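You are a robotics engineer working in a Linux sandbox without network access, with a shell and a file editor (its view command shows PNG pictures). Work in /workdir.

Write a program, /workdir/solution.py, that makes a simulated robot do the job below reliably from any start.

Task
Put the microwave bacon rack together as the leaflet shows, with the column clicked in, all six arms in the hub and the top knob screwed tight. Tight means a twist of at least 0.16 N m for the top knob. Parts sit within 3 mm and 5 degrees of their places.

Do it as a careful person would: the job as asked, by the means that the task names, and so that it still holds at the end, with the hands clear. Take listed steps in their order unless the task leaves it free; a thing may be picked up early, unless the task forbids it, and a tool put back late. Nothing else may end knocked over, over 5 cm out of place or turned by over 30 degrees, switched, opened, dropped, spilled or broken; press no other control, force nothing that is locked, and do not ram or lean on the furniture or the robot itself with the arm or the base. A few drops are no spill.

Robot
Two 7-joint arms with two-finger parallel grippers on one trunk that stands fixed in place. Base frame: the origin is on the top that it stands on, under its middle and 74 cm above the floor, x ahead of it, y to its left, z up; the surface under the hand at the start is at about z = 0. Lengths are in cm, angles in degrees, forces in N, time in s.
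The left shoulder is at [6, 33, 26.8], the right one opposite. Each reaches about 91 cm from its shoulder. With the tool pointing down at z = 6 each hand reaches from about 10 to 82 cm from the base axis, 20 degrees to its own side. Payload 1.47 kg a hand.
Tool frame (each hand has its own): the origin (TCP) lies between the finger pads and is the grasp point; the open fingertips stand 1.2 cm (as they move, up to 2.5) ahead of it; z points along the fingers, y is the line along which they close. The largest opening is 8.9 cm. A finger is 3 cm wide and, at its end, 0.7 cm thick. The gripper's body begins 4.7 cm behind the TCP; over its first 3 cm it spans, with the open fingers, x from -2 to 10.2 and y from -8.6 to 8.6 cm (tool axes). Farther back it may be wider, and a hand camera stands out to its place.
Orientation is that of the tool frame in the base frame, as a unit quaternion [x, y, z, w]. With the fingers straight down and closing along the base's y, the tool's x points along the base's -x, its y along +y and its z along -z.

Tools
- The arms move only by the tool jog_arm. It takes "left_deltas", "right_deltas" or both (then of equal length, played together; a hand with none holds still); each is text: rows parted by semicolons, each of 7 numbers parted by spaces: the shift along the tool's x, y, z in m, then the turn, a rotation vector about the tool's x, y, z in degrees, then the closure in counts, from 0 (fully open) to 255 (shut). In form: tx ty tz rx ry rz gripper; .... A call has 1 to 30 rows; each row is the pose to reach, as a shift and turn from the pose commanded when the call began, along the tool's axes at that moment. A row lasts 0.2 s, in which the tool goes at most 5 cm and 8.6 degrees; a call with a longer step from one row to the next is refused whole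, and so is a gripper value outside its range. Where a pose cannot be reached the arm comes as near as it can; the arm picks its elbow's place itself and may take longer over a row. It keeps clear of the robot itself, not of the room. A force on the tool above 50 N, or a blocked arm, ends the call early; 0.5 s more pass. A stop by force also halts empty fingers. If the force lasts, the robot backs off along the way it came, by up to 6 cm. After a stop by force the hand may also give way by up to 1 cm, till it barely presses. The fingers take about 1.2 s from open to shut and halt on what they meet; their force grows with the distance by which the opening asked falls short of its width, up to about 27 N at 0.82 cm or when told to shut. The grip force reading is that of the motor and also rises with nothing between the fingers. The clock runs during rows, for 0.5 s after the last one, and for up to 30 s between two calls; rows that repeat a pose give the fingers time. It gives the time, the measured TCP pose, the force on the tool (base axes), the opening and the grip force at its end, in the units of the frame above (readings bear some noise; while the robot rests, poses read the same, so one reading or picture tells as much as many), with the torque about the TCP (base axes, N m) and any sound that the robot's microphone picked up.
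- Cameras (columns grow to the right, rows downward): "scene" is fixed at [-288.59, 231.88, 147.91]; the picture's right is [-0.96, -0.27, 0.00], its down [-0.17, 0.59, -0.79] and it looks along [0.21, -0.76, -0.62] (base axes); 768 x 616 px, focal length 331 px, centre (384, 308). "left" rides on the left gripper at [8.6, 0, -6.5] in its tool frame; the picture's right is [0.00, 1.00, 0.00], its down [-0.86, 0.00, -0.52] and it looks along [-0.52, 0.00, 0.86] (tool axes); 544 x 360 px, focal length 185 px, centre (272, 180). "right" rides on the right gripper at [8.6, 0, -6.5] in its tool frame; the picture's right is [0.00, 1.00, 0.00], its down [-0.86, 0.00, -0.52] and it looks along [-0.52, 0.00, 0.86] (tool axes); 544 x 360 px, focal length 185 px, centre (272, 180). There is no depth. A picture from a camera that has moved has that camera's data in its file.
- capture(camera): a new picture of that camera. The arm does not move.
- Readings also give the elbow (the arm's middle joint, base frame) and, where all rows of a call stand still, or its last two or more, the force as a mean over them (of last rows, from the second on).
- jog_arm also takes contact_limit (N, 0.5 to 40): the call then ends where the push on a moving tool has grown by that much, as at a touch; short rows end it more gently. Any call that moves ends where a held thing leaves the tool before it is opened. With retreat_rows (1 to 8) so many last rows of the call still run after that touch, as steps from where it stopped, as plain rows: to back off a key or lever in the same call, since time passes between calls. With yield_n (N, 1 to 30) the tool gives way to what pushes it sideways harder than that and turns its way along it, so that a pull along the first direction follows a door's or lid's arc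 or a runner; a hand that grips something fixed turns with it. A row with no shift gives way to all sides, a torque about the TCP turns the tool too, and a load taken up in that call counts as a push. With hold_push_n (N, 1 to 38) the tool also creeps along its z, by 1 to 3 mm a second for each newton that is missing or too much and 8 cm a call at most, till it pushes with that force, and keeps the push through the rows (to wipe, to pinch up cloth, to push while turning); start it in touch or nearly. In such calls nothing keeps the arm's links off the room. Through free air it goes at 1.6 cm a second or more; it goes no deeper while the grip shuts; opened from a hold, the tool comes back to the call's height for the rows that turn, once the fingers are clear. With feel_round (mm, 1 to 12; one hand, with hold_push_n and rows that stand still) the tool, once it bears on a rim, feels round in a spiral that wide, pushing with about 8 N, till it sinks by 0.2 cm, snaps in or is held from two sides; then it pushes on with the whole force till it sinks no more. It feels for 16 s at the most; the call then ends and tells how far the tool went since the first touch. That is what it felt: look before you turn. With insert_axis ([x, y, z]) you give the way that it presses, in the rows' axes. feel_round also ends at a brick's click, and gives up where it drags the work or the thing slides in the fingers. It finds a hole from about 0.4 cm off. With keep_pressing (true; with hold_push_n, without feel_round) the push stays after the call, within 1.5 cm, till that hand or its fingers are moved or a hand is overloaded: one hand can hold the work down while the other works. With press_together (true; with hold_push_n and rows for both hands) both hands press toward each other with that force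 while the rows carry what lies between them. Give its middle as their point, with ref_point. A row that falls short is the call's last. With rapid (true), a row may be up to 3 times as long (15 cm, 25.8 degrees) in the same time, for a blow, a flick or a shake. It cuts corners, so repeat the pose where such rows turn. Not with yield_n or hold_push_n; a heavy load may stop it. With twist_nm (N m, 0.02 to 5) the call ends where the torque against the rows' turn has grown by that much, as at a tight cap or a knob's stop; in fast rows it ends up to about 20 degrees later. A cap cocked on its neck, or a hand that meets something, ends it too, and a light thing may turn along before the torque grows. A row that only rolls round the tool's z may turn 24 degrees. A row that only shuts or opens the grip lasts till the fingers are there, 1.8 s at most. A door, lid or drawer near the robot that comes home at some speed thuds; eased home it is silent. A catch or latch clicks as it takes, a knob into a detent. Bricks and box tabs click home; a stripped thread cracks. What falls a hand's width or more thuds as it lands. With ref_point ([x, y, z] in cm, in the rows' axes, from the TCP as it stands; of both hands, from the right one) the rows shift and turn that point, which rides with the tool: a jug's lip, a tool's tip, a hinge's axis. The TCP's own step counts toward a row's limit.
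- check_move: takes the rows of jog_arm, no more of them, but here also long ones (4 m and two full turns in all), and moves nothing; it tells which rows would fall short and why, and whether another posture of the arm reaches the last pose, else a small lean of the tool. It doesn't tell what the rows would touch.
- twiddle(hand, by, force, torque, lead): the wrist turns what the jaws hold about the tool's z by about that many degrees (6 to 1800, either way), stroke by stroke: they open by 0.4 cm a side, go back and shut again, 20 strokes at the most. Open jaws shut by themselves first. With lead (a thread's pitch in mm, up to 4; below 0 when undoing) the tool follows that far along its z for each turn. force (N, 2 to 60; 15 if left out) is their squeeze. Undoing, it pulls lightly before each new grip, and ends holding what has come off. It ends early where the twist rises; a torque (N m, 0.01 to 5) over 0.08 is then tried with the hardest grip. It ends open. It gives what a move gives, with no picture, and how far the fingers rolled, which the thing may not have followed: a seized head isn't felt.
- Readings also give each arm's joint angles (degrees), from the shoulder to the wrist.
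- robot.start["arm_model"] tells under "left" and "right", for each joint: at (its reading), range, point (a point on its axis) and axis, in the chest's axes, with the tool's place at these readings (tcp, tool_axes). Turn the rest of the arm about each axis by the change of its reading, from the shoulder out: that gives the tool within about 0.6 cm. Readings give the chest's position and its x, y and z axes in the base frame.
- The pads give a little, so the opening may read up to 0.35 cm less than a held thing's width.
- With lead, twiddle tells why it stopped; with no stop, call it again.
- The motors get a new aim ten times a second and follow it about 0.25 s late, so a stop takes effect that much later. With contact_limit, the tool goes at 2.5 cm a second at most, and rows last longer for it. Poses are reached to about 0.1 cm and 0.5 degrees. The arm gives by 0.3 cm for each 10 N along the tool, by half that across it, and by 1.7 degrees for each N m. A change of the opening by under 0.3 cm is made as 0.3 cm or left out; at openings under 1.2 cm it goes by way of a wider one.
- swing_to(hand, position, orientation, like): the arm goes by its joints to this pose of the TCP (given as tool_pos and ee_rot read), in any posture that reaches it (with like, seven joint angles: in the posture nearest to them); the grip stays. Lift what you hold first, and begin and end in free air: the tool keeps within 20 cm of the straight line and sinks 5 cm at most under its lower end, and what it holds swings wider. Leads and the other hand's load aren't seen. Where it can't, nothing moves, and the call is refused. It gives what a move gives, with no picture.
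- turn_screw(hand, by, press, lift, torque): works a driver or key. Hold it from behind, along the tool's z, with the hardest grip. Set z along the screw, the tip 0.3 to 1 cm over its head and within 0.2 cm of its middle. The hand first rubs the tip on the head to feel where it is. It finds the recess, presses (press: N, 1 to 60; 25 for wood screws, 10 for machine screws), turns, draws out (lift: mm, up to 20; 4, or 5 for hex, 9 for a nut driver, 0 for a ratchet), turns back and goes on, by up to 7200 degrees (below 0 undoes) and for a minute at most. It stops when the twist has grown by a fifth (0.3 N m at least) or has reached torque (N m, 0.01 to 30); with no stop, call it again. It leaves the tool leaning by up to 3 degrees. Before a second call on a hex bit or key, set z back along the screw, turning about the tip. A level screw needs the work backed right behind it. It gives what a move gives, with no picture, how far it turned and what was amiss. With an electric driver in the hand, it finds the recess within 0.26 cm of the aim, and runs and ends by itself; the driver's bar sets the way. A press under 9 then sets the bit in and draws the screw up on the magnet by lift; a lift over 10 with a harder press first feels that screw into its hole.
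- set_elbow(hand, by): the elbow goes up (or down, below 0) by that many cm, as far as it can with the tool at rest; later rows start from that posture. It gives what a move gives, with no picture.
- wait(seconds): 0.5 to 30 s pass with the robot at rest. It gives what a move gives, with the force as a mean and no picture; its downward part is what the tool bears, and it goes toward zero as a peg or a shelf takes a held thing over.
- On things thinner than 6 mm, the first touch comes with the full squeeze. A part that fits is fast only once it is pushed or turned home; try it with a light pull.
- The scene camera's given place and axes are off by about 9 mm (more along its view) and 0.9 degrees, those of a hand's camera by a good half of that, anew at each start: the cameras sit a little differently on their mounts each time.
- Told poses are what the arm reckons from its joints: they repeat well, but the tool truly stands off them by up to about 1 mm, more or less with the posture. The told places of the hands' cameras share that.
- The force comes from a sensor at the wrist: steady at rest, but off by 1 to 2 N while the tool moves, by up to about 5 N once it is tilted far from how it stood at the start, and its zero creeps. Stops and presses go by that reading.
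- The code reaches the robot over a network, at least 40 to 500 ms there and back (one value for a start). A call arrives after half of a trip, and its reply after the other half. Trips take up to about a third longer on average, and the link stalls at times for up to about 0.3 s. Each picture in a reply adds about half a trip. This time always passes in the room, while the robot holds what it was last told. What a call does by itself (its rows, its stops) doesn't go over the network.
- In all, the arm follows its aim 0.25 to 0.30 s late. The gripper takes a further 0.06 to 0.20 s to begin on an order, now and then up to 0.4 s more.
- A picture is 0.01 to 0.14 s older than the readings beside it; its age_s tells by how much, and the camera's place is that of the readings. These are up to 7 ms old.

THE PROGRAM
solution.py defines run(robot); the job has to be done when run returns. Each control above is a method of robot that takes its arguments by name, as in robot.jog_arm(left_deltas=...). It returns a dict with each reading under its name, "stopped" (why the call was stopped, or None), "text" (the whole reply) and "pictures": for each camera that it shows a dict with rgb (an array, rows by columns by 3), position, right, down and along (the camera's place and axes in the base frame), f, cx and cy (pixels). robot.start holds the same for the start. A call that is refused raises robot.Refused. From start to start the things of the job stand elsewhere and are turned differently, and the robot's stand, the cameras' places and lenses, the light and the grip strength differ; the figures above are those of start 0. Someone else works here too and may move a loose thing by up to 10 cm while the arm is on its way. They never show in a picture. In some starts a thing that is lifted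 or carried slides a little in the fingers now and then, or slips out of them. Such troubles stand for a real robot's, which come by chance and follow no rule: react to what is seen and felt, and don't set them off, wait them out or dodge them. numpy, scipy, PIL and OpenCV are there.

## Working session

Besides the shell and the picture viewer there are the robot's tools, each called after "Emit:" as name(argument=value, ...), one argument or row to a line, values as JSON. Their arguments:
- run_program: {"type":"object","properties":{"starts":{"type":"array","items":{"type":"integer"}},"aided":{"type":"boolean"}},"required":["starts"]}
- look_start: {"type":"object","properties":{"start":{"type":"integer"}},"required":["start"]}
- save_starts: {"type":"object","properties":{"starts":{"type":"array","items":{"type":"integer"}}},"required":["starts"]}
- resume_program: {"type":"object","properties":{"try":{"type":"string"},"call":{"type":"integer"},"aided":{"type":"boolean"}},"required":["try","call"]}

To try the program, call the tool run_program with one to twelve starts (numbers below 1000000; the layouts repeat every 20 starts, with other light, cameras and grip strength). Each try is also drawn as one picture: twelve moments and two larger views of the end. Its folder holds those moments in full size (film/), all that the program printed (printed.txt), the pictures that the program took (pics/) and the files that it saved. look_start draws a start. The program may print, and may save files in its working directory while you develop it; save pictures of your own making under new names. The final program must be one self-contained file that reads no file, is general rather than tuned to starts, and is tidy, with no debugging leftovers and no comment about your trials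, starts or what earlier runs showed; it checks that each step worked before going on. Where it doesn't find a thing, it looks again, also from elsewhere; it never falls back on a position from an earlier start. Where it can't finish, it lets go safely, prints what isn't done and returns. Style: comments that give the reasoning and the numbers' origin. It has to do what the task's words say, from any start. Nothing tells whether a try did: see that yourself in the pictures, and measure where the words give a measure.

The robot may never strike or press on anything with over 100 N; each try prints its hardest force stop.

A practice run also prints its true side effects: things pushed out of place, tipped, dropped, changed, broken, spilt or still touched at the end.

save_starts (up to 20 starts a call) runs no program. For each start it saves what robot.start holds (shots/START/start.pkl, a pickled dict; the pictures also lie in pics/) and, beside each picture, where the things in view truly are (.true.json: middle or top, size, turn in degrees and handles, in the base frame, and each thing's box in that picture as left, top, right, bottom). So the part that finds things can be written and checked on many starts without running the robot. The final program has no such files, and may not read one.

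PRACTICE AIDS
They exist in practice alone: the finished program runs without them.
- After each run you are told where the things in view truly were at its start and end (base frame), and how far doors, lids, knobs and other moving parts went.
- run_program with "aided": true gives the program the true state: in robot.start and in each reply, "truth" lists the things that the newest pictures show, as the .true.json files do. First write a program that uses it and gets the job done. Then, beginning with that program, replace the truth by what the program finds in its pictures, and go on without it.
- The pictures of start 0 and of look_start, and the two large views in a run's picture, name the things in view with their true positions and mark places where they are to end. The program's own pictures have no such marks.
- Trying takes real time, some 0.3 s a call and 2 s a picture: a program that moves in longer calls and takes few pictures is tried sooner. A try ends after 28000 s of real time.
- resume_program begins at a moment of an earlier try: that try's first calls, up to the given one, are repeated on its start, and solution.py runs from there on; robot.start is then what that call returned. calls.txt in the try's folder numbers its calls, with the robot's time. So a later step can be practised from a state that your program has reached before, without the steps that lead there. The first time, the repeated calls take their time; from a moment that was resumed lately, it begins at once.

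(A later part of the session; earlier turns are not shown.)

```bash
    line = cv2.blur(cv2.Sobel(tone.mean(2), -1, 0, 2, ksize=1), (7, 1))
    edge = cv2.blur(np.linalg.norm(cv2.Sobel(tone, -1, 0, 1, ksize=1), axis=2) / 2, (7, 1))
    line, edge = line / (np.abs(line) + 0.1), edge / (edge + 0.1)
    choices = []
    for tilt in np.arange(-4, 14, 0.25):
        frame = base @ nudge([0, 0, 0, 0, tilt, 0], ARM.pinch)
        down = -slides[:, None, None] * frame[2, :3]
        score = (sample(line, view.project(ARM_LINES + down, frame)).sum(1)
                 + 1.5 * sample(edge, view.project(ARM_ENDS + down, frame)).sum(1)
                 - 0.3 * (np.abs(slides) + abs(tilt) / 10))  # in doubt, it has not moved
        choices.append((score.max(), shifted(frame, -UP * slides[score.argmax()])))
    return max(choices, key=lambda choice: choice[0])[1]


def calibrate(views, dish):
    """The camera's true mount and the dish's frame, for which the dish fits all views; and the worst fit.

    The mount is off by some 5 mm and 0.5 degrees, and the rack's fits leave well under 1 mm.
    """
    def sights(shape):
        return lambda values: [(view, shape, view.camera @ inverse(view.camera @ nudge(values[:6]))
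                                @ dish @ upright(values[8], [*values[6:8], 0])) for view in views]
    spread = np.array([0.5, 0.5, 0.5, 0.7, 0.7, 0.7, 1, 1, 0])
    values, _ = adjust(sights(RIM), spread, reaches=(14, 8, 4, 2))
    trials = [adjust(sights(SOCKET), np.eye(9)[8] * 100, [*values[:8], yaw]) for yaw in about(24, 12)]
    values, spread[8] = max(trials, key=lambda trial: sum(trial[1]))[0], 100
    values, fits = adjust(sights(DISH.shape), spread, values)
    return nudge(values[:6]), dish @ upright(values[8], [*values[6:8], 0]), min(fits)


E
cat > dev/f_arm.py <<'E'
# ---------------------------------------------------------------- moving

FULL_OPENING = 8.88
WRIST = 24.7   # from the wrist's middle to the TCP


class Arm:
    """One arm of the robot, with its latest readings."""

    def __init__(self, robot, side):
        self.robot, self.side = robot, side
        start = robot.start
        model = start["arm_model"][side]
        chest = pose(start["chest position"], np.array(start["chest axes"]).T)
        self.home = np.array(model["at"], float)
        self.limits = np.array(model["range"], float)
        self.pivots = apply(chest, model["point"])
        self.axes = np.array(model["axis"]) @ chest[:3, :3].T
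        self.axes /= np.linalg.norm(self.axes, axis=1)[:, None]
        self.home_tool = chest @ pose(model["tcp"], np.array(model["tool_axes"]).T)
        self.closure, self.clicked = 0, False
        self.note(start)

    def note(self, reply):
        def reading(name):
            return np.array(reply[f"{self.side}_{name}"], float)
        self.tool = pose(reading("tool_pos"), Rotation.from_quat(reading("ee_rot")).as_matrix())
        self.force, self.torque = reading("contact_force"), reading("ft_torque")
        self.width, self.stopped = float(reading("width")), reply.get("stopped")
        self.clicked |= any(line.startswith("heard") and ("snap" in line or "click" in line)
                            for line in reply.get("text", "").splitlines())

    def forward(self, joints):
        """The tool's frame and the joints' pivots and axes at these angles."""
        frame, pivots, axes = np.eye(4), [], []
        for pivot, axis, angle in zip(self.pivots, self.axes, joints - self.home):
            pivots.append(apply(frame, pivot))
            axes.append(frame[:3, :3] @ axis)
            frame = frame @ nudge([0, 0, 0, *axis * angle], pivot)
        return frame @ self.home_tool, np.array(pivots), np.array(axes)

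    def bearing(self, place):
        return math.degrees(math.atan2(*(place[:2] - self.pivots[0, :2])[::-1]))

    def reach(self, place):
        return np.linalg.norm(place[:2] - self.pivots[0, :2])

    def easy_heading(self, place):
        """With the camera on the far side, the wrist's roll is in the middle of its range."""
        return self.bearing(place) + 180

    def solve(self, tool, lean):
        """Joint angles for a tool pose, with the elbow so many cm beside the arm's upright plane; or None."""
        bearing = self.bearing(tool[:3, 3] - WRIST * tool[:3, 2])
        beside = turn(UP * bearing)[:, 1]
        joints = np.array([-bearing, -12, 0, 125, 0, 60, wrap(heading_of(tool) - bearing - 180)])
        for _ in range(80):  # damped Newton steps; 30 cm weigh as much as one radian
            now, pivots, axes = self.forward(joints)
            error = np.r_[(tool - now)[:3, 3] / 30, np.radians(turn_vector(tool[:3, :3] @ now[:3, :3].T)),
                          (lean - (pivots[3] - pivots[0]) @ beside) / 30]
            if np.abs(error).max() < 2e-4:
                if abs(wrap(joints[2])) > 90:  # the same posture, with the upper arm not rolled over
                    joints[:3] = joints[0] + 180, -joints[1], joints[2] + 180
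                joints[[0, 2, 6]] = wrap(joints[[0, 2, 6]])
                return joints
            elbow = np.cross(axes, pivots[3] - pivots) @ beside * (np.arange(7) < 3)
            jacobian = np.c_[np.cross(axes, now[:3, 3] - pivots) / 30, axes, elbow / 30].T
            step = np.linalg.solve(jacobian.T @ jacobian + 1e-3 * np.eye(7), jacobian.T @ error)
            joints += np.degrees(step * min(1, 0.3 / np.abs(step).max()))
        return None

    def posture(self, tool):
        """The most upright posture that leaves every joint, above all the wrist's roll, some room; or None."""
        best, most = None, 0
        for lean in (0, 4, -4, 8, -8, 12, -12, 16, -16):
            joints = self.solve(tool, lean)
            if joints is not None:
                room = np.minimum(joints - self.limits[:, 0], self.limits[:, 1] - joints)
                room = min(room[6] - 8, room.min())
                if room > 8:
                    return joints
                if room > most:
                    best, most = joints, room
        return best

    def swing(self, joints, tool=None):
        tool = self.forward(np.array(joints, float))[0] if tool is None else tool
        self.note(self.robot.swing_to(hand=self.side, position=tool[:3, 3].tolist(),
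                                      orientation=Rotation.from_matrix(tool[:3, :3]).as_quat().tolist(),
                                      like=[float(angle) for angle in joints]))

    def send(self, steps, **options):
        """One jog; each step is a shift (cm) and a turn in the tool's axes."""
        rows = "; ".join(" ".join(f"{value:.5f}" for value in (*shift / 100, *spin)) + f" {self.closure}"
                         for shift, spin in steps)
        self.note(self.robot.jog_arm(**{self.side + "_deltas": rows}, **options))

    def move(self, goal, step=4.5, rest=1, **options):
        """Straight to the goal, in rows within the limits of 5 cm and 8.6 degrees, with rows of rest at the end."""
        for _ in range(5):
            change = inverse(self.tool) @ goal
            shift, angles = change[:3, 3], turn_vector(change[:3, :3])
            count = max(1, math.ceil(np.linalg.norm(shift) / step), math.ceil(np.linalg.norm(angles) / 8))
            parts = [min(1, k / count) for k in range(1, count + rest + 1)]
            self.send([(shift * part, angles * part) for part in parts[:30]], **options)
            if count <= 30 or self.stopped:
                return

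    def miss(self, goal):
        return np.linalg.norm((goal - self.tool)[:3, 3])

    def settle(self, goal):
        """One move ends within about 1 mm of its goal; a few more bring that to 0.3 mm."""
        for _ in range(4):
            self.move(goal)
            if self.stopped or self.miss(goal) < 0.03:
                return

    def roll(self, angle, step=23.0, **options):
        count = math.ceil(abs(angle) / step)
        self.send([(np.zeros(3), UP * angle * k / count) for k in range(1, count + 1)], **options)

    def still(self, rows, **options):
        self.send([(np.zeros(3), np.zeros(3))] * rows, **options)

    def press(self, newtons, rows, **options):
        """Pushes straight down, however the tool leans."""
        self.still(rows, hold_push_n=newtons, insert_axis=(-self.tool[2, :3]).tolist(), **options)

    def unload(self, zero):
        """Takes a push off again (the arm gives 0.3 mm a newton), or the hand would jump as it opens."""
        for _ in range(3):
            push = self.force[2] - zero
            if push < 2.5:
                return
            self.send([(self.tool[2, :3] * 0.03 * push, np.zeros(3))] * 2)

    def open(self, width):
        self.closure = round(255 * (1 - width / FULL_OPENING))
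        self.still(1)

    def shut(self):
        self.open(0)


E
cat > dev/f_job.py <<'E'
# ---------------------------------------------------------------- the job

HIGH = 28      # TCP height for crossing the table: what hangs in the hand then clears the column's tip (20.8)
TOUCH = 4      # N; twice what the wrist's sensor is off while it moves
SLIDE = 0.8    # a part that stops less than this over its seat has only slid in the fingers; every rim lies higher
SURE = 0.35    # a fit under this is what chance edges give
TIGHT = 0.27   # N m: the 0.16 asked for, the thread's friction (0.03) and a margin for the sensor
# Places (x, y, heading) from which the camera, 30 cm up, takes in the table; then others, from other sides.
LOOKOUTS = (((33, 20, 180), (30, 42, 180), (28, -8, 200)),
            ((40, 48, 200), (40, 15, 160), (36, -14, 160), (28, 55, 250), (22, -16, 120)))


class Job:
    def __init__(self, robot):
        self.robot, self.arm, self.mount = robot, Arm(robot, "left"), MOUNT
        self.waiting = {}                      # part: frames at which such parts were last seen
        self.rack = None                       # the dish's frame
        self.placed = [(DISH, pose())]         # what the rack holds, with the frames in it
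        self.twist = 0.0                       # the hub's turn on the column, where it has 6 degrees of play each way
        self.held = self.grip = self.taken_at = None

    # -- getting about

    def check_grip(self):
        if self.held and self.arm.width < self.held.width - 0.5:
            part, self.held = self.held, None
            raise Lost(f"the {part.name} has left the fingers")

    def go(self, goal, **options):
        self.arm.move(goal, **options)
        if self.arm.stopped:
            self.arm.still(3)  # if a part has dropped out, the fingers need a moment to show it
        self.check_grip()
        if self.arm.miss(goal) > 1:
            raise Trouble(f"the hand stopped {self.arm.miss(goal):.1f} cm short of {goal[:3, 3].round(1)}")

    def rise(self):
        """Up to the crossing height. Beyond 64 cm the arm reaches that high only by drawing in."""
        arm = self.arm
        if arm.tool[2, 3] < HIGH - 1:
            beyond = max(0, arm.reach(arm.tool[:3, 3]) - 64)
            if beyond and arm.tool[2, 3] < 11:
                self.go(at_height(arm.tool, 11))
            self.go(shifted(at_height(arm.tool, HIGH), -beyond * turn(UP * arm.bearing(arm.tool[:3, 3]))[:, 0]))

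    def travel(self, goal):
        """Swings over to the goal, or as near as the arm reaches, in a posture with room to work in."""
        arm = self.arm
        self.rise()
        for short in range(0, 16, 2):
            near = shifted(goal, -short * turn(UP * arm.bearing(goal[:3, 3]))[:, 0])
            joints = arm.posture(near)
            if joints is not None:
                arm.swing(joints, near)
                return self.go(near)
        raise Trouble(f"the arm does not reach {goal[:3, 3].round(1)}")

    def look(self):
        picture = self.robot.capture(camera="left")["pictures"]["left"]
        return View(picture, self.arm.tool, self.arm.width, self.mount)

    def survey(self, lookouts):
        views = []
        for x, y, heading in lookouts:
            self.travel(hand_down([x, y, HIGH + 2 + (self.held is COLUMN) * 8], heading))
            views.append(self.look())
        return views

    def search(self, part, count=1):
        for lookouts in 2 * LOOKOUTS:
            frames = find(self.survey(lookouts), part, count)
            if frames:
                return frames
        raise Trouble(f"no {part.name} is to be seen standing on the table")

    # -- the rack

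    def members(self, wanted):
        return [(part.shape, upright(self.twist * (part in (HUB, ARM))) @ frame)
                for part, frame in self.placed if wanted(part.name)]

    def sight_rack(self, view, names, span):
        """Measures the rack by the parts named, with the others in the way; tells whether they were there."""
        known = view.blockers
        view.blockers = known + [(shape, self.rack @ frame) for shape, frame in self.members(lambda name: name not in names)]
        by_hub = names == ARM.meets
        frame, fit = measure([view], Group(self.members(lambda name: name in names)), self.rack, span,
                             about(8, 1) if by_hub else [0])
        view.blockers = known
        if fit < SURE or apart(frame, self.rack) > 1:
            return False
        self.twist += by_hub * yaw_of(inverse(self.rack) @ frame)
        self.rack = upright(yaw_of(self.rack), frame[:3, 3])
        return True

    def find_rack_again(self):
        """The rack has been moved: its colour gives the place, all that it holds gives the turn."""
        place = self.search(DISH)[0][:3, 3]
        self.travel(hand_down(place + UP * self.arm.tool[2, 3], self.arm.easy_heading(place)))
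        view = self.look()
        dish, _ = measure([view], RIM, upright(yaw_of(self.rack), place), 0.8)
        yaws = about(180 if any(part is ARM for part, _ in self.placed) else 30, 1.5)
        self.rack, _ = measure([view], Group(self.members(lambda name: True)), dish, 0.1, yaws)

    def seat(self, part, pocket=0):
        return self.rack @ upright(60 * pocket + self.twist * (part is ARM)) @ pose(part.seat)

    # -- the steps

    def prepare(self):
        """Clears the right arm away, finds the parts and learns how the camera sits."""
        right = Arm(self.robot, "right")
        right.swing([12, -10, 0, 110, 0, 60, -90])  # up over its own side first, then out
        right.swing([30, -10, 0, 40, 0, 60, -90])
        if right.stopped:
            raise Trouble("the right arm could not be moved out of the way")
        for lookouts in 2 * LOOKOUTS:
            views = self.survey(lookouts)
            for dish in find(views, DISH):
                close = self.circle(dish[:3, 3])
                in_sight = [view for view in views if len(view.edges(RIM, dish)[0]) > 60]
                change, self.rack, fit = calibrate(close + in_sight, dish)
                if fit > SURE:  # else it has been moved between two pictures
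                    self.mount = MOUNT @ change
                    for view in views:
                        view.camera = view.tool @ self.mount
                    self.waiting = {part: find(views, part, 6 if part is ARM else 1)
                                    for part in (GRATE, COLUMN, HUB, ARM, SHIELD, KNOB)}
                    return
        raise Trouble("the dish is not to be seen")

    def circle(self, place):
        """Pictures of the dish from all sides and from two heights, which tell the mount's shift from its tilt."""
        views = []
        for z, side in ((HIGH, -90), (HIGH, 90), (16, 120), (16, 0), (16, -120)):
            goal = hand_down(place + UP * z, self.arm.easy_heading(place) + side)
            (self.travel if z == HIGH else self.go)(goal)
            views.append(self.look())
        return views

    def grasp(self, part, frame):
        """The tool's frame for taking a part."""
        arm, place = self.arm, apply(frame, part.pinch)
        heading = arm.easy_heading(place)
        if part is ARM:
            heading = yaw_of(frame)  # the camera then looks at the peg
        if part is COLUMN:
            heading += wrap(yaw_of(frame) + 30 - heading, 60)  # the pads on two flats
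        # Low down, the elbow can't fold enough to bring the wrist within 23.5 cm of the shoulder: the hand leans.
        # The grate is also set down low, so it needs the lean there too.
        reach = min(arm.reach(place), arm.reach(self.rack[:3, 3]) if part is GRATE else math.inf)
        lean = max(0, 23.5 - reach) / WRIST * (place[2] < 8)
        tool = hand_down(place + UP * 1.5 * lean, heading, math.degrees(math.asin(lean)))  # a tip's corner dips by 1.5
        return shifted(tool, -PINCH * tool[:3, 2])

    def sight(self, part, frame):
        view = self.look()
        frame, fit = measure([view], part.shape, frame, 3, all_yaws(part))
        coloured, area = view.paint(part, frame)
        if fit < SURE or coloured < 0.35 * area:
            raise Lost(f"the {part.name} is no longer at {frame[:2, 3].round(1)}")
        return frame

    def take(self, part, frame):
        """Closes in on a part, looking again at each stage, and grips it."""
        arm = self.arm
        self.travel(at_height(self.grasp(part, frame), max(HIGH, frame[2, 3] + 12)))
        arm.open(part.opening)
        for _ in range(4):
            seen = self.sight(part, frame)
            goal, moved, frame = self.grasp(part, seen), apart(seen, frame), seen
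            if arm.tool[2, 3] < goal[2, 3] + 9 and moved < 0.5:
                break
            self.go(shifted(goal, UP * (8 if part is COLUMN else 5)))  # the tips just over the part
        self.go(shifted(goal, UP * 0.3), contact_limit=2 * TOUCH, rest=0)
        arm.settle(goal)
        arm.shut()
        if part is COLUMN:
            frame = self.square_up(frame)
        if abs(arm.width - part.width) > 0.4:
            arm.open(part.opening)
            raise Lost(f"the fingers did not close on the {part.name}")
        # The pads have centred the part and turned its flats to them; it still stands at its known height.
        if part in (ARM, COLUMN):
            frame = frame @ upright(wrap(heading_of(arm.tool) + 30 * (part is COLUMN) - yaw_of(frame), 60))
        frame, _ = measure([self.look()], part.shape, frame, 0.3, about(5, 1) if part in (GRATE, HUB) else [0])
        self.held, self.grip, self.taken_at = part, inverse(arm.tool) @ frame, arm.tool

    def square_up(self, frame):
        """The column's hexagon is too faint to give its turn well; held on its corners, it reads too wide."""
        arm, way = self.arm, 1
        for _ in range(4):
            before = arm.width
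            if not COLUMN.width + 0.05 < before < 1.8:
                break
            arm.open(2.4)
            off = 30 - math.degrees(math.acos(min(1, before / (COLUMN.width / math.cos(math.pi / 6)))))
            arm.roll(way * min(off, 15), 5)
            arm.shut()
            way *= -1 if arm.width > before - 0.02 else 1
        return frame

    def aim(self, part, pocket, held):
        """The tool's frame with the held part in its seat; of the part's like turns, the easiest for the wrist."""
        seat = self.seat(part, pocket)
        if part is not ARM:
            wanted = wrap(self.arm.easy_heading(seat[:3, 3]) - heading_of(seat @ inverse(held)))
            seat = seat @ upright(wanted - (wrap(wanted, part.period) if part.period else 0))
        return seat @ inverse(held)

    def look_past(self, part, span):
        """One picture of both the held part and the rack: the part's frame in the tool's, or None if the rack has gone."""
        view = self.look()
        held = in_hand(view, part, self.grip)
        view.blockers.append((part.shape, view.tool @ held))
        return held if self.sight_rack(view, part.meets, span) else None

    def line_up(self, part, pocket):
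        """Brings the held part just over its seat and gives the tool's frame for it seated."""
        for _ in range(3):
            goal = self.aim(part, pocket, self.grip)
            self.travel(at_height(goal, max(HIGH, goal[2, 3] + part.lead + 3)))
            held = self.look_past(part, 3)
            if held is not None:
                self.go(shifted(self.aim(part, pocket, held), UP * (part.lead + 1.2)))
                held = self.look_past(part, 0.4)
            if held is not None:
                goal = self.aim(part, pocket, held)
                self.arm.settle(shifted(goal, UP * (part.lead + 0.3)))
                return goal
            self.find_rack_again()
        raise Trouble("the rack is not to be made out")

    def lower(self, goal):
        """Straight down at 1 cm a second; gives the height left. A touch at a chamfer is let through."""
        arm = self.arm
        for _ in range(8):
            before = arm.tool[2, 3]
            arm.move(at_height(arm.tool, goal[2, 3] - 0.4), step=0.2, rest=0, contact_limit=TOUCH)
            self.check_grip()
            if arm.tool[2, 3] < goal[2, 3] + 0.15 or arm.tool[2, 3] > before - 0.08:
                break
        return arm.tool[2, 3] - goal[2, 3]

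    def insert(self, part, pocket):
        arm = self.arm
        for attempt in range(5):
            goal = self.line_up(part, pocket)
            zero, arm.clicked = arm.force[2], False
            left = self.lower(goal)
            if left > 0.35:
                arm.press(1.5 * TOUCH, 5)
            if attempt and arm.tool[2, 3] - goal[2, 3] > SLIDE:  # a second look did not help either
                arm.press(2 * TOUCH, 5, feel_round=3)
                arm.unload(zero)
                self.lower(goal)
            self.check_grip()
            home = arm.tool[2, 3] - goal[2, 3] < SLIDE
            if home and part is COLUMN:
                for newtons in (24, 30, 36):  # push fits take up to 30 N
                    if not arm.clicked:
                        arm.press(newtons, 8)
                home = arm.clicked
            arm.unload(zero)
            if home:
                return
            self.go(at_height(arm.tool, goal[2, 3] + part.lead + 1.2))
        raise Trouble(f"the {part.name} does not go home")

    def release(self):
        part, self.held = self.held, None
        self.arm.open(part.opening)
        self.go(shifted(self.arm.tool, UP * 6))

    def inspect(self, part, pocket):
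        """Where the part just let go stands, on the line over its seat."""
        view = self.look()
        if not self.sight_rack(view, ("dish",) if part is not ARM else part.meets, 0.6):
            self.sight_rack(view, part.meets, 0.6)
        view.blockers += [(shape, self.rack @ frame) for shape, frame in self.members(lambda name: name == "column")]
        seat = self.seat(part, pocket) @ (DROOP if part is ARM else pose())
        yaws = about(8, 1) if part in (GRATE, HUB) else [0]
        frame = scan([view], part.shape, turned(seat, yaws), grid([0], [0], np.arange(-0.4, part.lead + 0.3, 0.05)))
        frame, fit = refine([view], part.shape, frame, (0.1, 0.1, 0.4, 0, 0, 3 * (len(yaws) > 1)))
        coloured, area = view.paint(part, frame)
        if fit < SURE or coloured < 0.25 * area:
            raise Lost(f"the {part.name} is not in its place")
        return frame, frame[2, 3] - seat[2, 3]

    def fit(self, part, pocket=0):
        """Fetches a part and seats it; one that has got away is looked for, one that sits high is seated anew."""
        frame, trouble = self.waiting[part].pop(0) if self.waiting[part] else None, None
        for _ in range(4):
            try:
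                if frame is None:
                    frame, *self.waiting[part] = self.search(part, 6 if part is ARM else 1)
                self.take(part, frame)
                self.insert(part, pocket)
                self.release()
                frame, height = self.inspect(part, pocket)
            except Lost as lost:
                frame, trouble = None, lost
                continue
            if height < 0.3:
                in_rack = inverse(self.rack) @ frame
                if part is HUB:
                    self.twist = wrap(yaw_of(in_rack), 60)
                nominal = upright(60 * pocket) @ pose(part.seat) @ (DROOP if part is ARM else pose())
                self.placed.append((part, in_rack if part is GRATE else nominal))
                return
            trouble = Trouble(f"the {part.name} stays {height:.1f} cm over its seat")
        raise trouble

    def centre_hub(self):
        """Putting the arms in turns the hub within its play; 3.5 degrees would shift an arm's middle by 3 mm."""
        arm, grate = self.arm, dict(self.placed)[GRATE]
        for _ in range(4):
            place = self.rack[:3, 3]
            self.travel(hand_down(place + UP * HIGH, arm.easy_heading(place)))
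            view = self.look()
            if not self.sight_rack(view, ARM.meets, 3):
                self.find_rack_again()
                continue
            for part, frame in self.placed:
                if part is ARM:
                    coloured, area = view.paint(ARM, self.rack @ upright(self.twist) @ frame)
                    if coloured < 0.4 * area:
                        raise Trouble("an arm has come out of the hub")
            # The dish may have turned a little too; the grate's spokes show that.
            view.blockers += [(shape, self.rack @ frame) for shape, frame in self.members(lambda name: name != "grate")]
            seen, _ = measure([view], GRATE.shape, self.rack @ grate, 0.3, about(10, 1))
            slip = yaw_of(inverse(self.rack @ grate) @ seen)
            self.rack, self.twist = self.rack @ upright(slip), self.twist - slip
            if abs(self.twist) < 1.5:
                return
            pocket = round(wrap(arm.easy_heading(place) - yaw_of(self.rack)) / 60)
            self.turn_hub(self.seat(ARM, pocket) @ DROOP)
        raise Trouble(f"the hub stays turned by {self.twist:.0f} degrees")

    def turn_hub(self, handle):
        arm, goal = self.arm, self.grasp(ARM, handle)
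        self.go(shifted(goal, UP * 6))
        arm.open(ARM.opening)
        self.go(shifted(goal, UP * 0.3), contact_limit=2 * TOUCH, rest=0)
        arm.settle(goal)
        arm.shut()
        arm.settle(self.rack @ upright(-self.twist) @ inverse(self.rack) @ arm.tool)
        arm.open(ARM.opening)
        self.twist = 0.0

    def sight_knob(self):
        place = self.rack[:3, 3]
        self.travel(hand_down(place + UP * 30, self.arm.easy_heading(place)))
        view = self.look()
        if not self.sight_rack(view, KNOB.meets, 3):
            self.find_rack_again()
            return None
        frame = scan([view], KNOB.shape, [self.seat(KNOB)], grid([0], [0], np.arange(-1.2, 0.6, 0.05)))
        frame, fit = refine([view], KNOB.shape, frame, (0.05, 0.05, 0.4, 0, 0, 0))
        if fit < SURE:
            raise Trouble("the knob has come off the column")
        return frame

    def stroke(self, z, sense, step):
        """Grips the knob at this height and turns it by 300 degrees or till it resists; tells whether it is tight.

        The push of 12 N keeps the dish from turning along and lets the hand follow the thread.
        """
        arm, place = self.arm, self.rack[:3, 3]
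        start = hand_down(place + UP * z, arm.easy_heading(place) + 150 * sense)
        for part_way in (0, 150 * sense):  # by way of the middle, as the wrist can't go round the back
            self.go(hand_down(place + UP * max(z, min(arm.tool[2, 3], z + 6)), arm.easy_heading(place) + part_way), rest=0)
        arm.settle(start)
        zero = arm.force[2]
        arm.shut()
        if abs(arm.width - KNOB.width) > 0.4:
            arm.open(KNOB.opening)
            raise Trouble("the fingers did not close on the knob")
        arm.still(3, hold_push_n=12)
        idle = arm.torque[2]
        arm.roll(300 * sense, step, hold_push_n=12, **({"twist_nm": 0.12} if sense > 0 else {}))
        if arm.stopped and sense > 0:
            for _ in range(20):  # it stiffens by about 0.05 N m in each of these steps
                if arm.torque[2] - idle > TIGHT:
                    break
                arm.roll(4, 2, hold_push_n=12)
        tight = arm.torque[2] - idle > TIGHT
        arm.unload(zero)
        arm.open(KNOB.opening)
        return tight

    def tighten(self):
        grip_height = KNOB.pinch[2] + PINCH + 0.05
        for _ in range(4):
            knob = self.sight_knob()
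            if knob is None:
                continue
            z = min(knob[2, 3], KNOB.seat[2]) + grip_height
            bottom = KNOB.seat[2] - THREAD + grip_height
            for _ in range(10):
                near_end = z < bottom + 0.25  # slower then, as the stop comes 0.25 s late
                tight = self.stroke(z, 1, 12 if near_end else 23)
                if tight:
                    break
                z = max(bottom, z - LEAD * 300 / 360)
            knob = self.sight_knob()
            if tight and knob is not None:
                if knob[2, 3] < KNOB.seat[2] - THREAD + 0.35:
                    return
                for _ in range(2):  # tight but high: it has run on askew, so it is undone and started anew
                    self.stroke(z, -1, 12)
        raise Trouble("the knob does not come tight on the shield")

    def withdraw(self):
        """Leaves nothing in the hand and the hand clear; a part still held goes back to where it was taken."""
        if self.held:
            self.travel(at_height(self.taken_at, HIGH))
            self.go(shifted(self.taken_at, UP * 4))
            self.lower(self.taken_at)
            self.release()
        self.rise()


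def run(robot):
    job = Job(robot)
    steps = [("finding the parts", job.prepare)]
    steps += [(f"the {part.name}", partial(job.fit, part)) for part in (GRATE, COLUMN, HUB)]
    # Opposite pockets follow each other, as the loose hub would tip under arms on one side.
    steps += [(f"arm {k + 1}", partial(job.fit, ARM, pocket)) for k, pocket in enumerate((0, 3, 1, 4, 2, 5))]
    steps += [("centring the hub", job.centre_hub)]
    steps += [(f"the {part.name}", partial(job.fit, part)) for part in (SHIELD, KNOB)]
    steps += [("tightening the knob", job.tighten)]
    try:
        while steps:
            steps[0][1]()
            steps.pop(0)
        print("The rack is together and the knob is tight.")
    except (Trouble, robot.Refused) as trouble:
        print(f"Stopped: {trouble}. Not done: {', '.join(name for name, _ in steps)}.")
    try:
        job.withdraw()
    except (Trouble, robot.Refused) as trouble:
        print(f"The hand could not be taken clear: {trouble}.")
E
sed -i 's/^from dataclasses import dataclass/from dataclasses import dataclass\nfrom functools import partial/' dev/f_head.py
cat > dev/f_log.py <<'E'


import pickle,builtins,time as _t
np.set_printoptions(precision=2,suppress=True,linewidth=190)
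def log(*a):
    with open('log.txt','a') as f: builtins.print(*a,file=f)
def fm(x):
    if isinstance(x,np.ndarray) and x.shape==(4,4): return '<%.2f %.2f %.2f y%.1f t%.1f>'%(*x[:3,3],yaw_of(x) if x[2,2]>0 else heading_of(x),np.degrees(np.arccos(min(1,abs(x[2,2])))))
    if isinstance(x,Part): return x.name
    if isinstance(x,(View,Shape,Group,Job,Arm)): return ''
    if isinstance(x,np.ndarray) and x.size>9: return '..'
    if isinstance(x,(list,tuple)): return '('+' '.join(filter(None,map(fm,x[:7])))+')'
    if isinstance(x,(float,np.floating)): return '%.2f'%x
    return str(x)
DEPTH=[0];SHOT=[0];J=[None]
def trace(owner,name,after=None,head=False):
    fn=getattr(owner,name) if owner else globals()[name]
    def w(*a,**k):
        if head: log(' '*DEPTH[0]+'>'+name,fm(a))
        DEPTH[0]+=1
        try: r=fn(*a,**k)
        except Exception as e:
            DEPTH[0]-=1;log(' '*DEPTH[0]+'!'+name,repr(e));raise
        DEPTH[0]-=1
        if not head: log(' '*DEPTH[0]+name,fm(a),k or '','->',fm(r),after(a[0]) if after else '')
        return r
    setattr(owner,name,w) if owner else globals().__setitem__(name,w)
def st(a):
    a=getattr(a,'arm',a);return '%s F%s T%.2f w%.2f %s'%(fm(a.tool),a.force.round(1),a.torque[2],a.width,'STOP' if a.stopped else '')
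_look=Job.look
def look(self):
    r=self.robot.capture(camera='left');c=dict(r['pictures']['left']);c['rgb']=np.array(c['rgb']);import inspect
    name=inspect.stack()[1].function;c.update(name=name,tool=self.arm.tool.copy(),width=self.arm.width,truth=r.get('truth'),mount=self.mount,rack=self.rack,twist=self.twist,grip=self.grip,held=self.held and self.held.name)
    pickle.dump(c,open('%03d_%s.pkl'%(SHOT[0],name),'wb'));log(' '*DEPTH[0]+'pic %d'%SHOT[0]);SHOT[0]+=1
    return View(c,self.arm.tool,self.arm.width,self.mount)
Job.look=look
_note=Arm.note
def note(self,reply):
    _note(self,reply)
    for l in reply.get('text','').splitlines():
        if l.startswith('heard') or (l.startswith('stopped') and 'as much as was asked' not in l and 'torque grew' not in l) or 'first touch' in l: log('   TEXT',l[:200])
Arm.note=note
for n in('fit','centre_hub','tighten','search','find_rack_again','turn_hub','withdraw'): trace(Job,n,head=True)
for n in('take','square_up','lower','stroke','line_up'): trace(Job,n,st)
for n in('inspect','sight_knob'): trace(Job,n,lambda j:'twist %.1f'%j.twist)
trace(Arm,'press',st)
for n in('in_hand','calibrate','find'): trace(None,n)
_measure=measure
def measure(views,shape,guess,span,yaws=(0,)):
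    r=_measure(views,shape,guess,span,yaws)
    if len(views)==1: log(' '*DEPTH[0]+'measure',fm(r[0]),'moved %.2f %.1f fit %.2f'%(apart(r[0],guess),yaw_of(inverse(guess)@r[0]),r[1]))
    return r
E
cat > dev/mk.sh <<'E'
cd /workdir; cat dev/f_head.py dev/f_vision.py dev/f_arm.py dev/f_job.py > dev/final.py
if [ "$1" = final ]; then cp dev/final.py solution.py; else cat dev/final.py dev/f_log.py > solution.py; fi
python -c "exec(open('/workdir/solution.py').read())" && wc -l solution.py
E
sh dev/mk.sh
cat > dev/q16.py <<'E'
import pickle,glob,time
exec(open('/workdir/dev/final.py').read())
np.set_printoptions(precision=2,suppress=True,linewidth=190)
CAL=pickle.load(open('dev/cal.pkl','rb'))
for d in sorted(glob.glob('runs/01[789]*')+glob.glob('runs/020*')):
    P=[pickle.load(open(f,'rb')) for f in sorted(glob.glob(d+'/00[0-7]*.pkl'))];V=[View(p,p['tool'],p['width'],MOUNT) for p in P];t0=time.time()
    dish=find(V[:3],DISH)[0];ins=[v for v in V[:3] if len(v.edges(RIM,dish)[0])>60];c,r,fit=calibrate(V[3:]+ins,dish);t=[t for t in P[5]['truth'] if t['name']=='drip dish'][0]
    e=inverse(CAL[int(d.split('start')[1])])@MOUNT@c
    for v in V: v.camera=v.tool@MOUNT@c
    n=[len(find(V[:3],p,6 if p is ARM else 1)) for p in (GRATE,COLUMN,HUB,ARM,SHIELD,KNOB)]
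    print(d[5:],len(ins),e[:3,3],turn_vector(e[:3,:3]),r[:2,3]-t['centre'][:2],'%.1f'%wrap(yaw_of(r)-t['yaw'],60),'%.2f'%fit,n,'%.1fs'%(time.time()-t0))
E
export OMP_NUM_THREADS=1 OPENBLAS_NUM_THREADS=1; python dev/q16.py
```

```text
1172 solution.py
017_start0 2 [0.03 0.01 0.  ] [ 0.02 -0.05  0.01] [-0.02  0.01] 1.1 0.88 [1, 1, 1, 6, 1, 1] 5.7s
017_start2 2 [ 0.02  0.05 -0.01] [ 0.09 -0.07  0.07] [-0.01 -0.03] -0.5 0.85 [1, 1, 1, 6, 1, 1] 5.7s
018_start3 3 [-0.    0.03 -0.01] [0.07 0.   0.02] [0.04 0.03] -1.1 0.83 [1, 1, 1, 6, 1, 1] 6.3s
018_start4 3 [-0.   -0.02  0.  ] [-0.05  0.01 -0.02] [-0.02 -0.03] -0.4 0.78 [1, 1, 1, 6, 1, 1] 5.7s
018_start5 3 [-0.05 -0.02  0.02] [-0.04  0.1  -0.03] [0.05 0.01] 0.0 0.62 [1, 1, 1, 6, 1, 1] 6.3s
018_start6 2 [ 0.01  0.01 -0.  ] [ 0.01  0.01 -0.07] [ 0.01 -0.03] -0.1 0.89 [1, 1, 1, 6, 1, 1] 5.1s
018_start7 2 [ 0.04  0.02 -0.01] [ 0.04 -0.09  0.02] [-0.04  0.08] -0.5 0.85 [1, 1, 1, 6, 1, 1] 5.6s
018_start8 3 [-0.02  0.03 -0.01] [ 0.06  0.03 -0.01] [-0.03  0.03] -0.0 0.86 [1, 1, 1, 6, 1, 1] 5.9s
019_start17 3 [ 0.   -0.04  0.  ] [-0.06 -0.   -0.01] [-0.01  0.02] -0.7 0.90 [1, 1, 1, 6, 1, 1] 5.7s
019_start9 3 [-0.   -0.07 -0.01] [-0.12  0.01 -0.04] [ 0.02 -0.02] 0.4 0.82 [1, 1, 1, 6, 1, 1] 5.4s
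020_start10 3 [-0.02  0.01 -0.01] [-0.01  0.04 -0.03] [0.09 0.02] 0.1 0.58 [1, 1, 1, 6, 1, 1] 6.2s
020_start11 3 [ 0.01 -0.02 -0.01] [-0.04 -0.01 -0.01] [ 0.03 -0.01] 0.9 0.90 [1, 1, 1, 6, 1, 1] 6.2s
020_start12 3 [ 0.02 -0.01  0.01] [-0.01 -0.02 -0.01] [ 0.08 -0.04] 1.9 0.85 [1, 1, 1, 6, 1, 1] 5.5s
020_start13 2 [ 0.01  0.   -0.  ] [ 0.01 -0.02  0.01] [-0.01  0.01] -0.6 0.94 [1, 1, 1, 6, 1, 1] 5.1s
020_start14 3 [ 0.01  0.   -0.  ] [-0.02  0.   -0.02] [-0.02 -0.03] 0.2 0.84 [1, 1, 1, 6, 1, 1] 5.0s
020_start15 3 [ 0.    0.01 -0.  ] [-0.01  0.01  0.  ] [-0.01 -0.  ] 0.3 0.83 [1, 1, 1, 6, 1, 1] 6.2s
020_start16 3 [ 0.01 -0.02 -0.  ] [-0.04 -0.02  0.03] [-0.04  0.08] 0.3 0.75 [1, 1, 1, 6, 1, 1] 6.1s
020_start18 3 [ 0.   -0.02 -0.01] [-0.05  0.01 -0.03] [-0.03  0.01] -0.4 0.89 [1, 1, 1, 6, 1, 1] 5.6s
020_start19 3 [ 0.01 -0.02  0.  ] [-0.03 -0.01 -0.02] [-0.02 -0.02] -0.1 0.88 [1, 1, 1, 6, 1, 1] 5.4s
```

```bash
cd /workdir; ls; ls dev; cat dev/mk.sh; wc -l dev/f_*.py; cat dev/f_head.py
```

```text
dev
pics
runs
shots
solution.py
start0
ba.py
base.py
cal.pkl
dv.py
e1.py
e10.py
e11.py
e12.py
e2.py
e3.py
e4.py
e5.py
e6.py
e7.py
e8.py
e9.py
f_arm.py
f_head.py
f_job.py
f_log.py
f_vision.py
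final.py
geo.py
kin.py
lay.py
lay2.py
m.py
m0.png
m1.png
m2.png
m3.png
mk.sh
mont.py
o.png
o2.png
o_arm.png
o_column.png
o_grate.png
o_hub.png
o_knob.png
o_shield.png
p_log.py
p_motion.py
p_parts.py
p_vision.py
q1.py
q10.py
q11.py
q12.py
q13.py
q14.py
q15.py
q16.py
q2.py
q3.py
q4.py
q5.py
q6.py
q7.py
q8.py
q9.py
st1.py
t1.py
top.py
vis.py
cd /workdir; cat dev/f_head.py dev/f_vision.py dev/f_arm.py dev/f_job.py > dev/final.py
if [ "$1" = final ]; then cp dev/final.py solution.py; else cat dev/final.py dev/f_log.py > solution.py; fi
python -c "exec(open('/workdir/solution.py').read())" && wc -l solution.py
  145 dev/f_arm.py
  273 dev/f_head.py
  443 dev/f_job.py
   52 dev/f_log.py
  259 dev/f_vision.py
 1172 total
"""Puts the microwave bacon rack together with the left hand and its camera.

The leaflet's order is: grate, column (clicked in), hub, six arms, shield, top knob (screwed tight).
Each part is found by its colour and then measured by fitting its outline to the picture's edges.
Just before a part goes in, one picture shows both it and its seat; that takes out the arm's own
error (1 to 2 mm between postures) and any slide in the fingers.

Lengths are in cm, angles in degrees, forces in N. A frame is a 4 x 4 matrix.
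"""
import math
from dataclasses import dataclass
from functools import partial

import cv2
import numpy as np
from scipy.spatial.transform import Rotation


class Trouble(Exception):
    """A step did not work; the text says what was seen or felt."""


class Lost(Trouble):
    """A part is not where it was meant to be, so it has to be looked for."""


# ---------------------------------------------------------------- frames

UP = np.array([0.0, 0.0, 1.0])
inverse = np.linalg.inv


def turn(vector):
    """Rotation matrix of a rotation vector."""
    return cv2.Rodrigues(np.radians(np.asarray(vector, float)))[0]


def turn_vector(matrix):
    return Rotation.from_matrix(matrix).as_rotvec(degrees=True)


def pose(place=(0, 0, 0), rotation=np.eye(3)):
    frame = np.eye(4)
    frame[:3, :3], frame[:3, 3] = rotation, place
    return frame


def upright(yaw=0.0, place=(0, 0, 0)):
    return pose(place, turn(UP * yaw))


def nudge(change, pivot=(0, 0, 0)):
    """A shift (first three numbers) and a turn about the pivot (last three)."""
    return pose(np.add(pivot, change[:3]), turn(change[3:])) @ inverse(pose(pivot))


def shifted(frame, by):
    return pose(frame[:3, 3] + by, frame[:3, :3])


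def at_height(frame, z):
    return shifted(frame, UP * (z - frame[2, 3]))


def turned(frame, yaws):
    return [frame @ upright(yaw) for yaw in yaws]


def apply(frame, points):
    return np.asarray(points) @ frame[:3, :3].T + frame[:3, 3]


def apart(one, other):
    """Level distance between two frames."""
    return np.linalg.norm((one - other)[:2, 3])


def yaw_of(frame):
    return math.degrees(math.atan2(frame[1, 0] - frame[0, 1], frame[0, 0] + frame[1, 1]))


def wrap(angle, period=360.0):
    return (angle + period / 2) % period - period / 2


def hand_down(place, heading, pitch=0.0):
    """Fingers down, leaning forward by the pitch; the camera, behind them, looks along the heading."""
    return pose(place, turn(UP * heading) @ turn([0, -pitch, 0]) @ np.diag([-1.0, 1.0, -1.0]))


def heading_of(tool):
    return math.degrees(math.atan2(-tool[0, 1], tool[1, 1]))


def grid(*ranges):
    return np.stack(np.meshgrid(*ranges, indexing="ij"), -1)


def about(span, step):
    count = round(span / step)
    return np.arange(-count, count + 1) * step


# ---------------------------------------------------------------- outlines

def polygon(radius, corners, start=0.0):
    angles = np.radians(start + np.arange(corners) * 360 / corners)
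    return radius * np.c_[np.cos(angles), np.sin(angles)]


def rectangle(x0, x1, y0, y1):
    return np.array([[x0, y0], [x1, y0], [x1, y1], [x0, y1]], float)


def hexagon(across_flats):
    """One flat faces along x."""
    return polygon(across_flats / math.sqrt(3), 6, 30)


def around(outline, count):
    return [outline @ turn(UP * 360 * k / count)[:2, :2].T for k in range(count)]


class Shape:
    """Upright prisms (outline, bottom, top) and level marks (outline, height), as points on their edges.

    An outline is a convex polygon, counterclockwise, or the radius of a circle about the axis.
    """

    def __init__(self, prisms, marks=(), spacing=0.15):
        self.spacing = spacing
        self.points, self.tangents, self.rounds, self.solids, self.corners = [], [], [], [], []
        for outline, bottom, top in prisms:
            self.add_loop(outline, bottom)
            self.add_loop(outline, top)
            heights = bottom + self.steps(top - bottom) * (top - bottom)
            if np.ndim(outline):
                self.points += [[*corner, z] for corner in outline for z in heights]
                self.tangents += [UP] * (len(outline) * len(heights))
            else:
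                self.rounds += [(outline, z) for z in heights]
                outline = polygon(outline, 32)
            self.corners.append([[*corner, z] for corner in outline for z in (bottom, top)])
            sides = (np.roll(outline, -1, 0) - outline)[:, ::-1] * [1, -1]
            sides /= np.linalg.norm(sides, axis=1)[:, None]
            self.solids.append((np.r_[np.c_[sides, np.zeros(len(sides))], [UP, -UP]],
                                np.r_[(sides * outline).sum(1), top, -bottom]))
        for outline, z in marks:
            self.add_loop(outline, z)
        self.rounds = np.reshape(self.rounds, (-1, 2))

    def steps(self, length):
        count = max(1, round(length / self.spacing))
        return (np.arange(count) + 1) / (count + 1)

    def add_loop(self, outline, z):
        if np.ndim(outline):
            for start, end in zip(outline, np.roll(outline, -1, 0)):
                length = np.linalg.norm(end - start)
                for part in self.steps(length):
                    self.points.append([*(start + (end - start) * part), z])
                    self.tangents.append([*(end - start) / length, 0])
        else:
            for x, y in polygon(1, min(120, round(2 * math.pi * outline / self.spacing))):
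                self.points.append([outline * x, outline * y, z])
                self.tangents.append([-y, x, 0])

    def hides(self, points, eye, margin):
        """Which points have a prism, grown by the margin, between them and the eye."""
        hidden = np.zeros(len(points), bool)
        for normals, offsets in self.solids:
            slope = (eye - points) @ normals.T + 1e-9
            crossing = (offsets + margin - points @ normals.T) / slope
            hidden |= np.where(slope < 0, crossing, 0).max(1) < np.where(slope > 0, crossing, 1).min(1)
        return hidden

    def edges(self, eye):
        """Points and tangents of all edges, with the two lines at which a round wall turns from the eye."""
        radius, z = np.r_[self.rounds, self.rounds].T
        aside = np.arccos(np.minimum(radius / np.linalg.norm(eye[:2]), 1)) * np.repeat([1, -1], len(self.rounds))
        angles = math.atan2(eye[1], eye[0]) + aside
        return (np.r_[self.points, np.c_[radius * np.cos(angles), radius * np.sin(angles), z]],
                np.r_[self.tangents, np.tile(UP, (len(z), 1))])


class Group:
    """Shapes that move as one, each with its frame in the group."""

    def __init__(self, members):
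        self.members = [(shape, frame, inverse(frame)) for shape, frame in members]

    def hides(self, points, eye, margin):
        return np.any([shape.hides(apply(back, points), apply(back, eye), margin)
                       for shape, _, back in self.members], 0)

    def edges(self, eye):
        points, tangents = [], []
        for shape, frame, back in self.members:
            own_points, own_tangents = shape.edges(apply(back, eye))
            points.append(apply(frame, own_points))
            tangents.append(own_tangents @ frame[:3, :3].T)
        return np.vstack(points), np.vstack(tangents)


# ---------------------------------------------------------------- the kit

TRAY = 0.45    # height of a tray's floor
PINCH = 1.9    # the pads hold a part this far ahead of the TCP; their tips reach 0.65 farther


@dataclass(frozen=True, eq=False)
class Part:
    """A part's frame lies in the middle of its foot. The sizes are the kit's, measured with the hand camera."""
    name: str
    shape: Shape
    colour: str
    bands: tuple             # (height over the table, radii between which it shows, radii between which it doesn't)
    period: float            # it looks the same after this turn; 0 for a round part
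    rest: float = TRAY       # height of its foot as it waits
    half_length: float = 0   # for a long part the radii count from a line this far to each side
    pinch: tuple = ()        # where the pads take it
    width: float = 0         # the opening read with the part in the fingers
    opening: float = 0       # as wide as its neighbours allow
    seat: tuple = (0, 0, 0)  # its place in the rack
    lead: float = 0          # this far over the seat it first meets the rack
    meets: tuple = ()        # the parts whose outlines show where the seat is


RIM = Shape([], [(9.435, 2.87)])
SOCKET = Shape([], [(hexagon(1.4), 3.07)], 0.1)
DISH = Part("dish", Group([(RIM, pose()), (SOCKET, pose())]), "red", ((2.6, 8.2, 9.2, 10.5, 12),), 60, rest=0)
GRATE = Part(
    "grate",
    Shape([(2.37, 0.65, 2.38)],
          [(1.65, 2.38)] + [(3.3 + 1.1 * ring + side, 0.65) for ring in range(5) for side in (-0.21, 0.21)]
          + [(spoke, 0.65) for spoke in around(rectangle(2.4, 7.5, -0.2, 0.2), 12)], 0.25),
    "grey", ((1.1, 1.5, 7.9, 8.5, 10),), 30,
    pinch=(0, 0, 1.5), width=4.6, opening=6.5, seat=(0, 0, 0.8), lead=2.3, meets=("dish",))
COLUMN = Part(
    "column",
    Shape([(1.1, 2.4, 13.27), (hexagon(1.42), 13.27, 15.05), (0.61, 15.05, 18.6), (0.38, 18.6, 19.83)]),
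    "cream", tuple((z, 0, 0.6, 2, 3) for z in range(4, 20, 3)), 60,
    pinch=(0, 0, 13.95), width=1.4, opening=3.2, seat=(0, 0, 0.88), lead=2.2, meets=("dish",))
HUB = Part(
    "hub",
    Shape([(2.79, 0.1, 1.95), (1.4, 1.95, 3.48)],
          [(0.83, 3.48)] + [(pocket, 1.95) for pocket in around(rectangle(1.56, 2.4, -0.51, 0.51), 6)]),
    "red", ((2.0, 0, 2.8, 3.8, 5.5),), 60,
    pinch=(0, 0, 2.85), width=2.75, opening=4.5, seat=(0, 0, 14.05), lead=6.8, meets=("dish", "column"))
ARM = Part(
    "arm",
    Shape([(rectangle(-3.25, 3.26, -0.5, 0.5), 1.65, 3.0),    # bar
           (rectangle(2.7, 3.26, -0.5, 0.5), 3.0, 3.33),      # lip
           (rectangle(-3.29, -2.5, -0.5, 0.5), 0.12, 2.97)]),  # peg
    "cream", ((3.1, 0, 0.5, 1.3, 2.3),), 360, half_length=2.8,
    pinch=(-1.4, 0, 2.5), width=1.0, opening=2.4, seat=(4.88, 0, 14.43), lead=1.7, meets=("hub", "arm"))
SHIELD = Part(
    "shield", Shape([(2.03, 3.1, 4.2)], [(0.62, 4.2)]),  # its red boss; the dome is clear
    "red", ((4.2, 0, 2.0, 3, 4.5),), 0,
    pinch=(0, 0, 3.55), width=4.0, opening=6.0, seat=(0, 0, 15.5), lead=3.4, meets=("dish", "column", "hub", "arm"))
KNOB = Part(
    "knob", Shape([(1.52, 1.4, 2.8), (0.78, 0, 1.4)]),
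    "grey", ((2.6, 0, 1.5, 2.6, 4),), 0,
    pinch=(0, 0, 1.65), width=3.15, opening=5.0, seat=(0, 0, 20.4), lead=0.35, meets=("shield",))

# What crosses an arm's middle line: the dark lines at its five ribs and over its peg, and its ends' edges.
ARM_LINES = np.array([(-1.27 + 0.8 * rib, 0, 3) for rib in range(5)] + [(-3.29, 0, 1.6)])
ARM_ENDS = np.array([(-3.29, 0, 0.12), (-3.29, 0, 3), (2.7, 0, 3), (2.7, 0, 3.33), (3.26, 0, 3.33)])
DROOP = nudge([0.03, 0, -0.02, 0, 3, 0], (-2.9, 0, 0.8))  # the play of its peg lets a seated arm hang by 3 degrees
THREAD = 0.7   # the knob sinks this far from the thread's tip to the shield ...
LEAD = 0.125   # ... by this much in each turn
```

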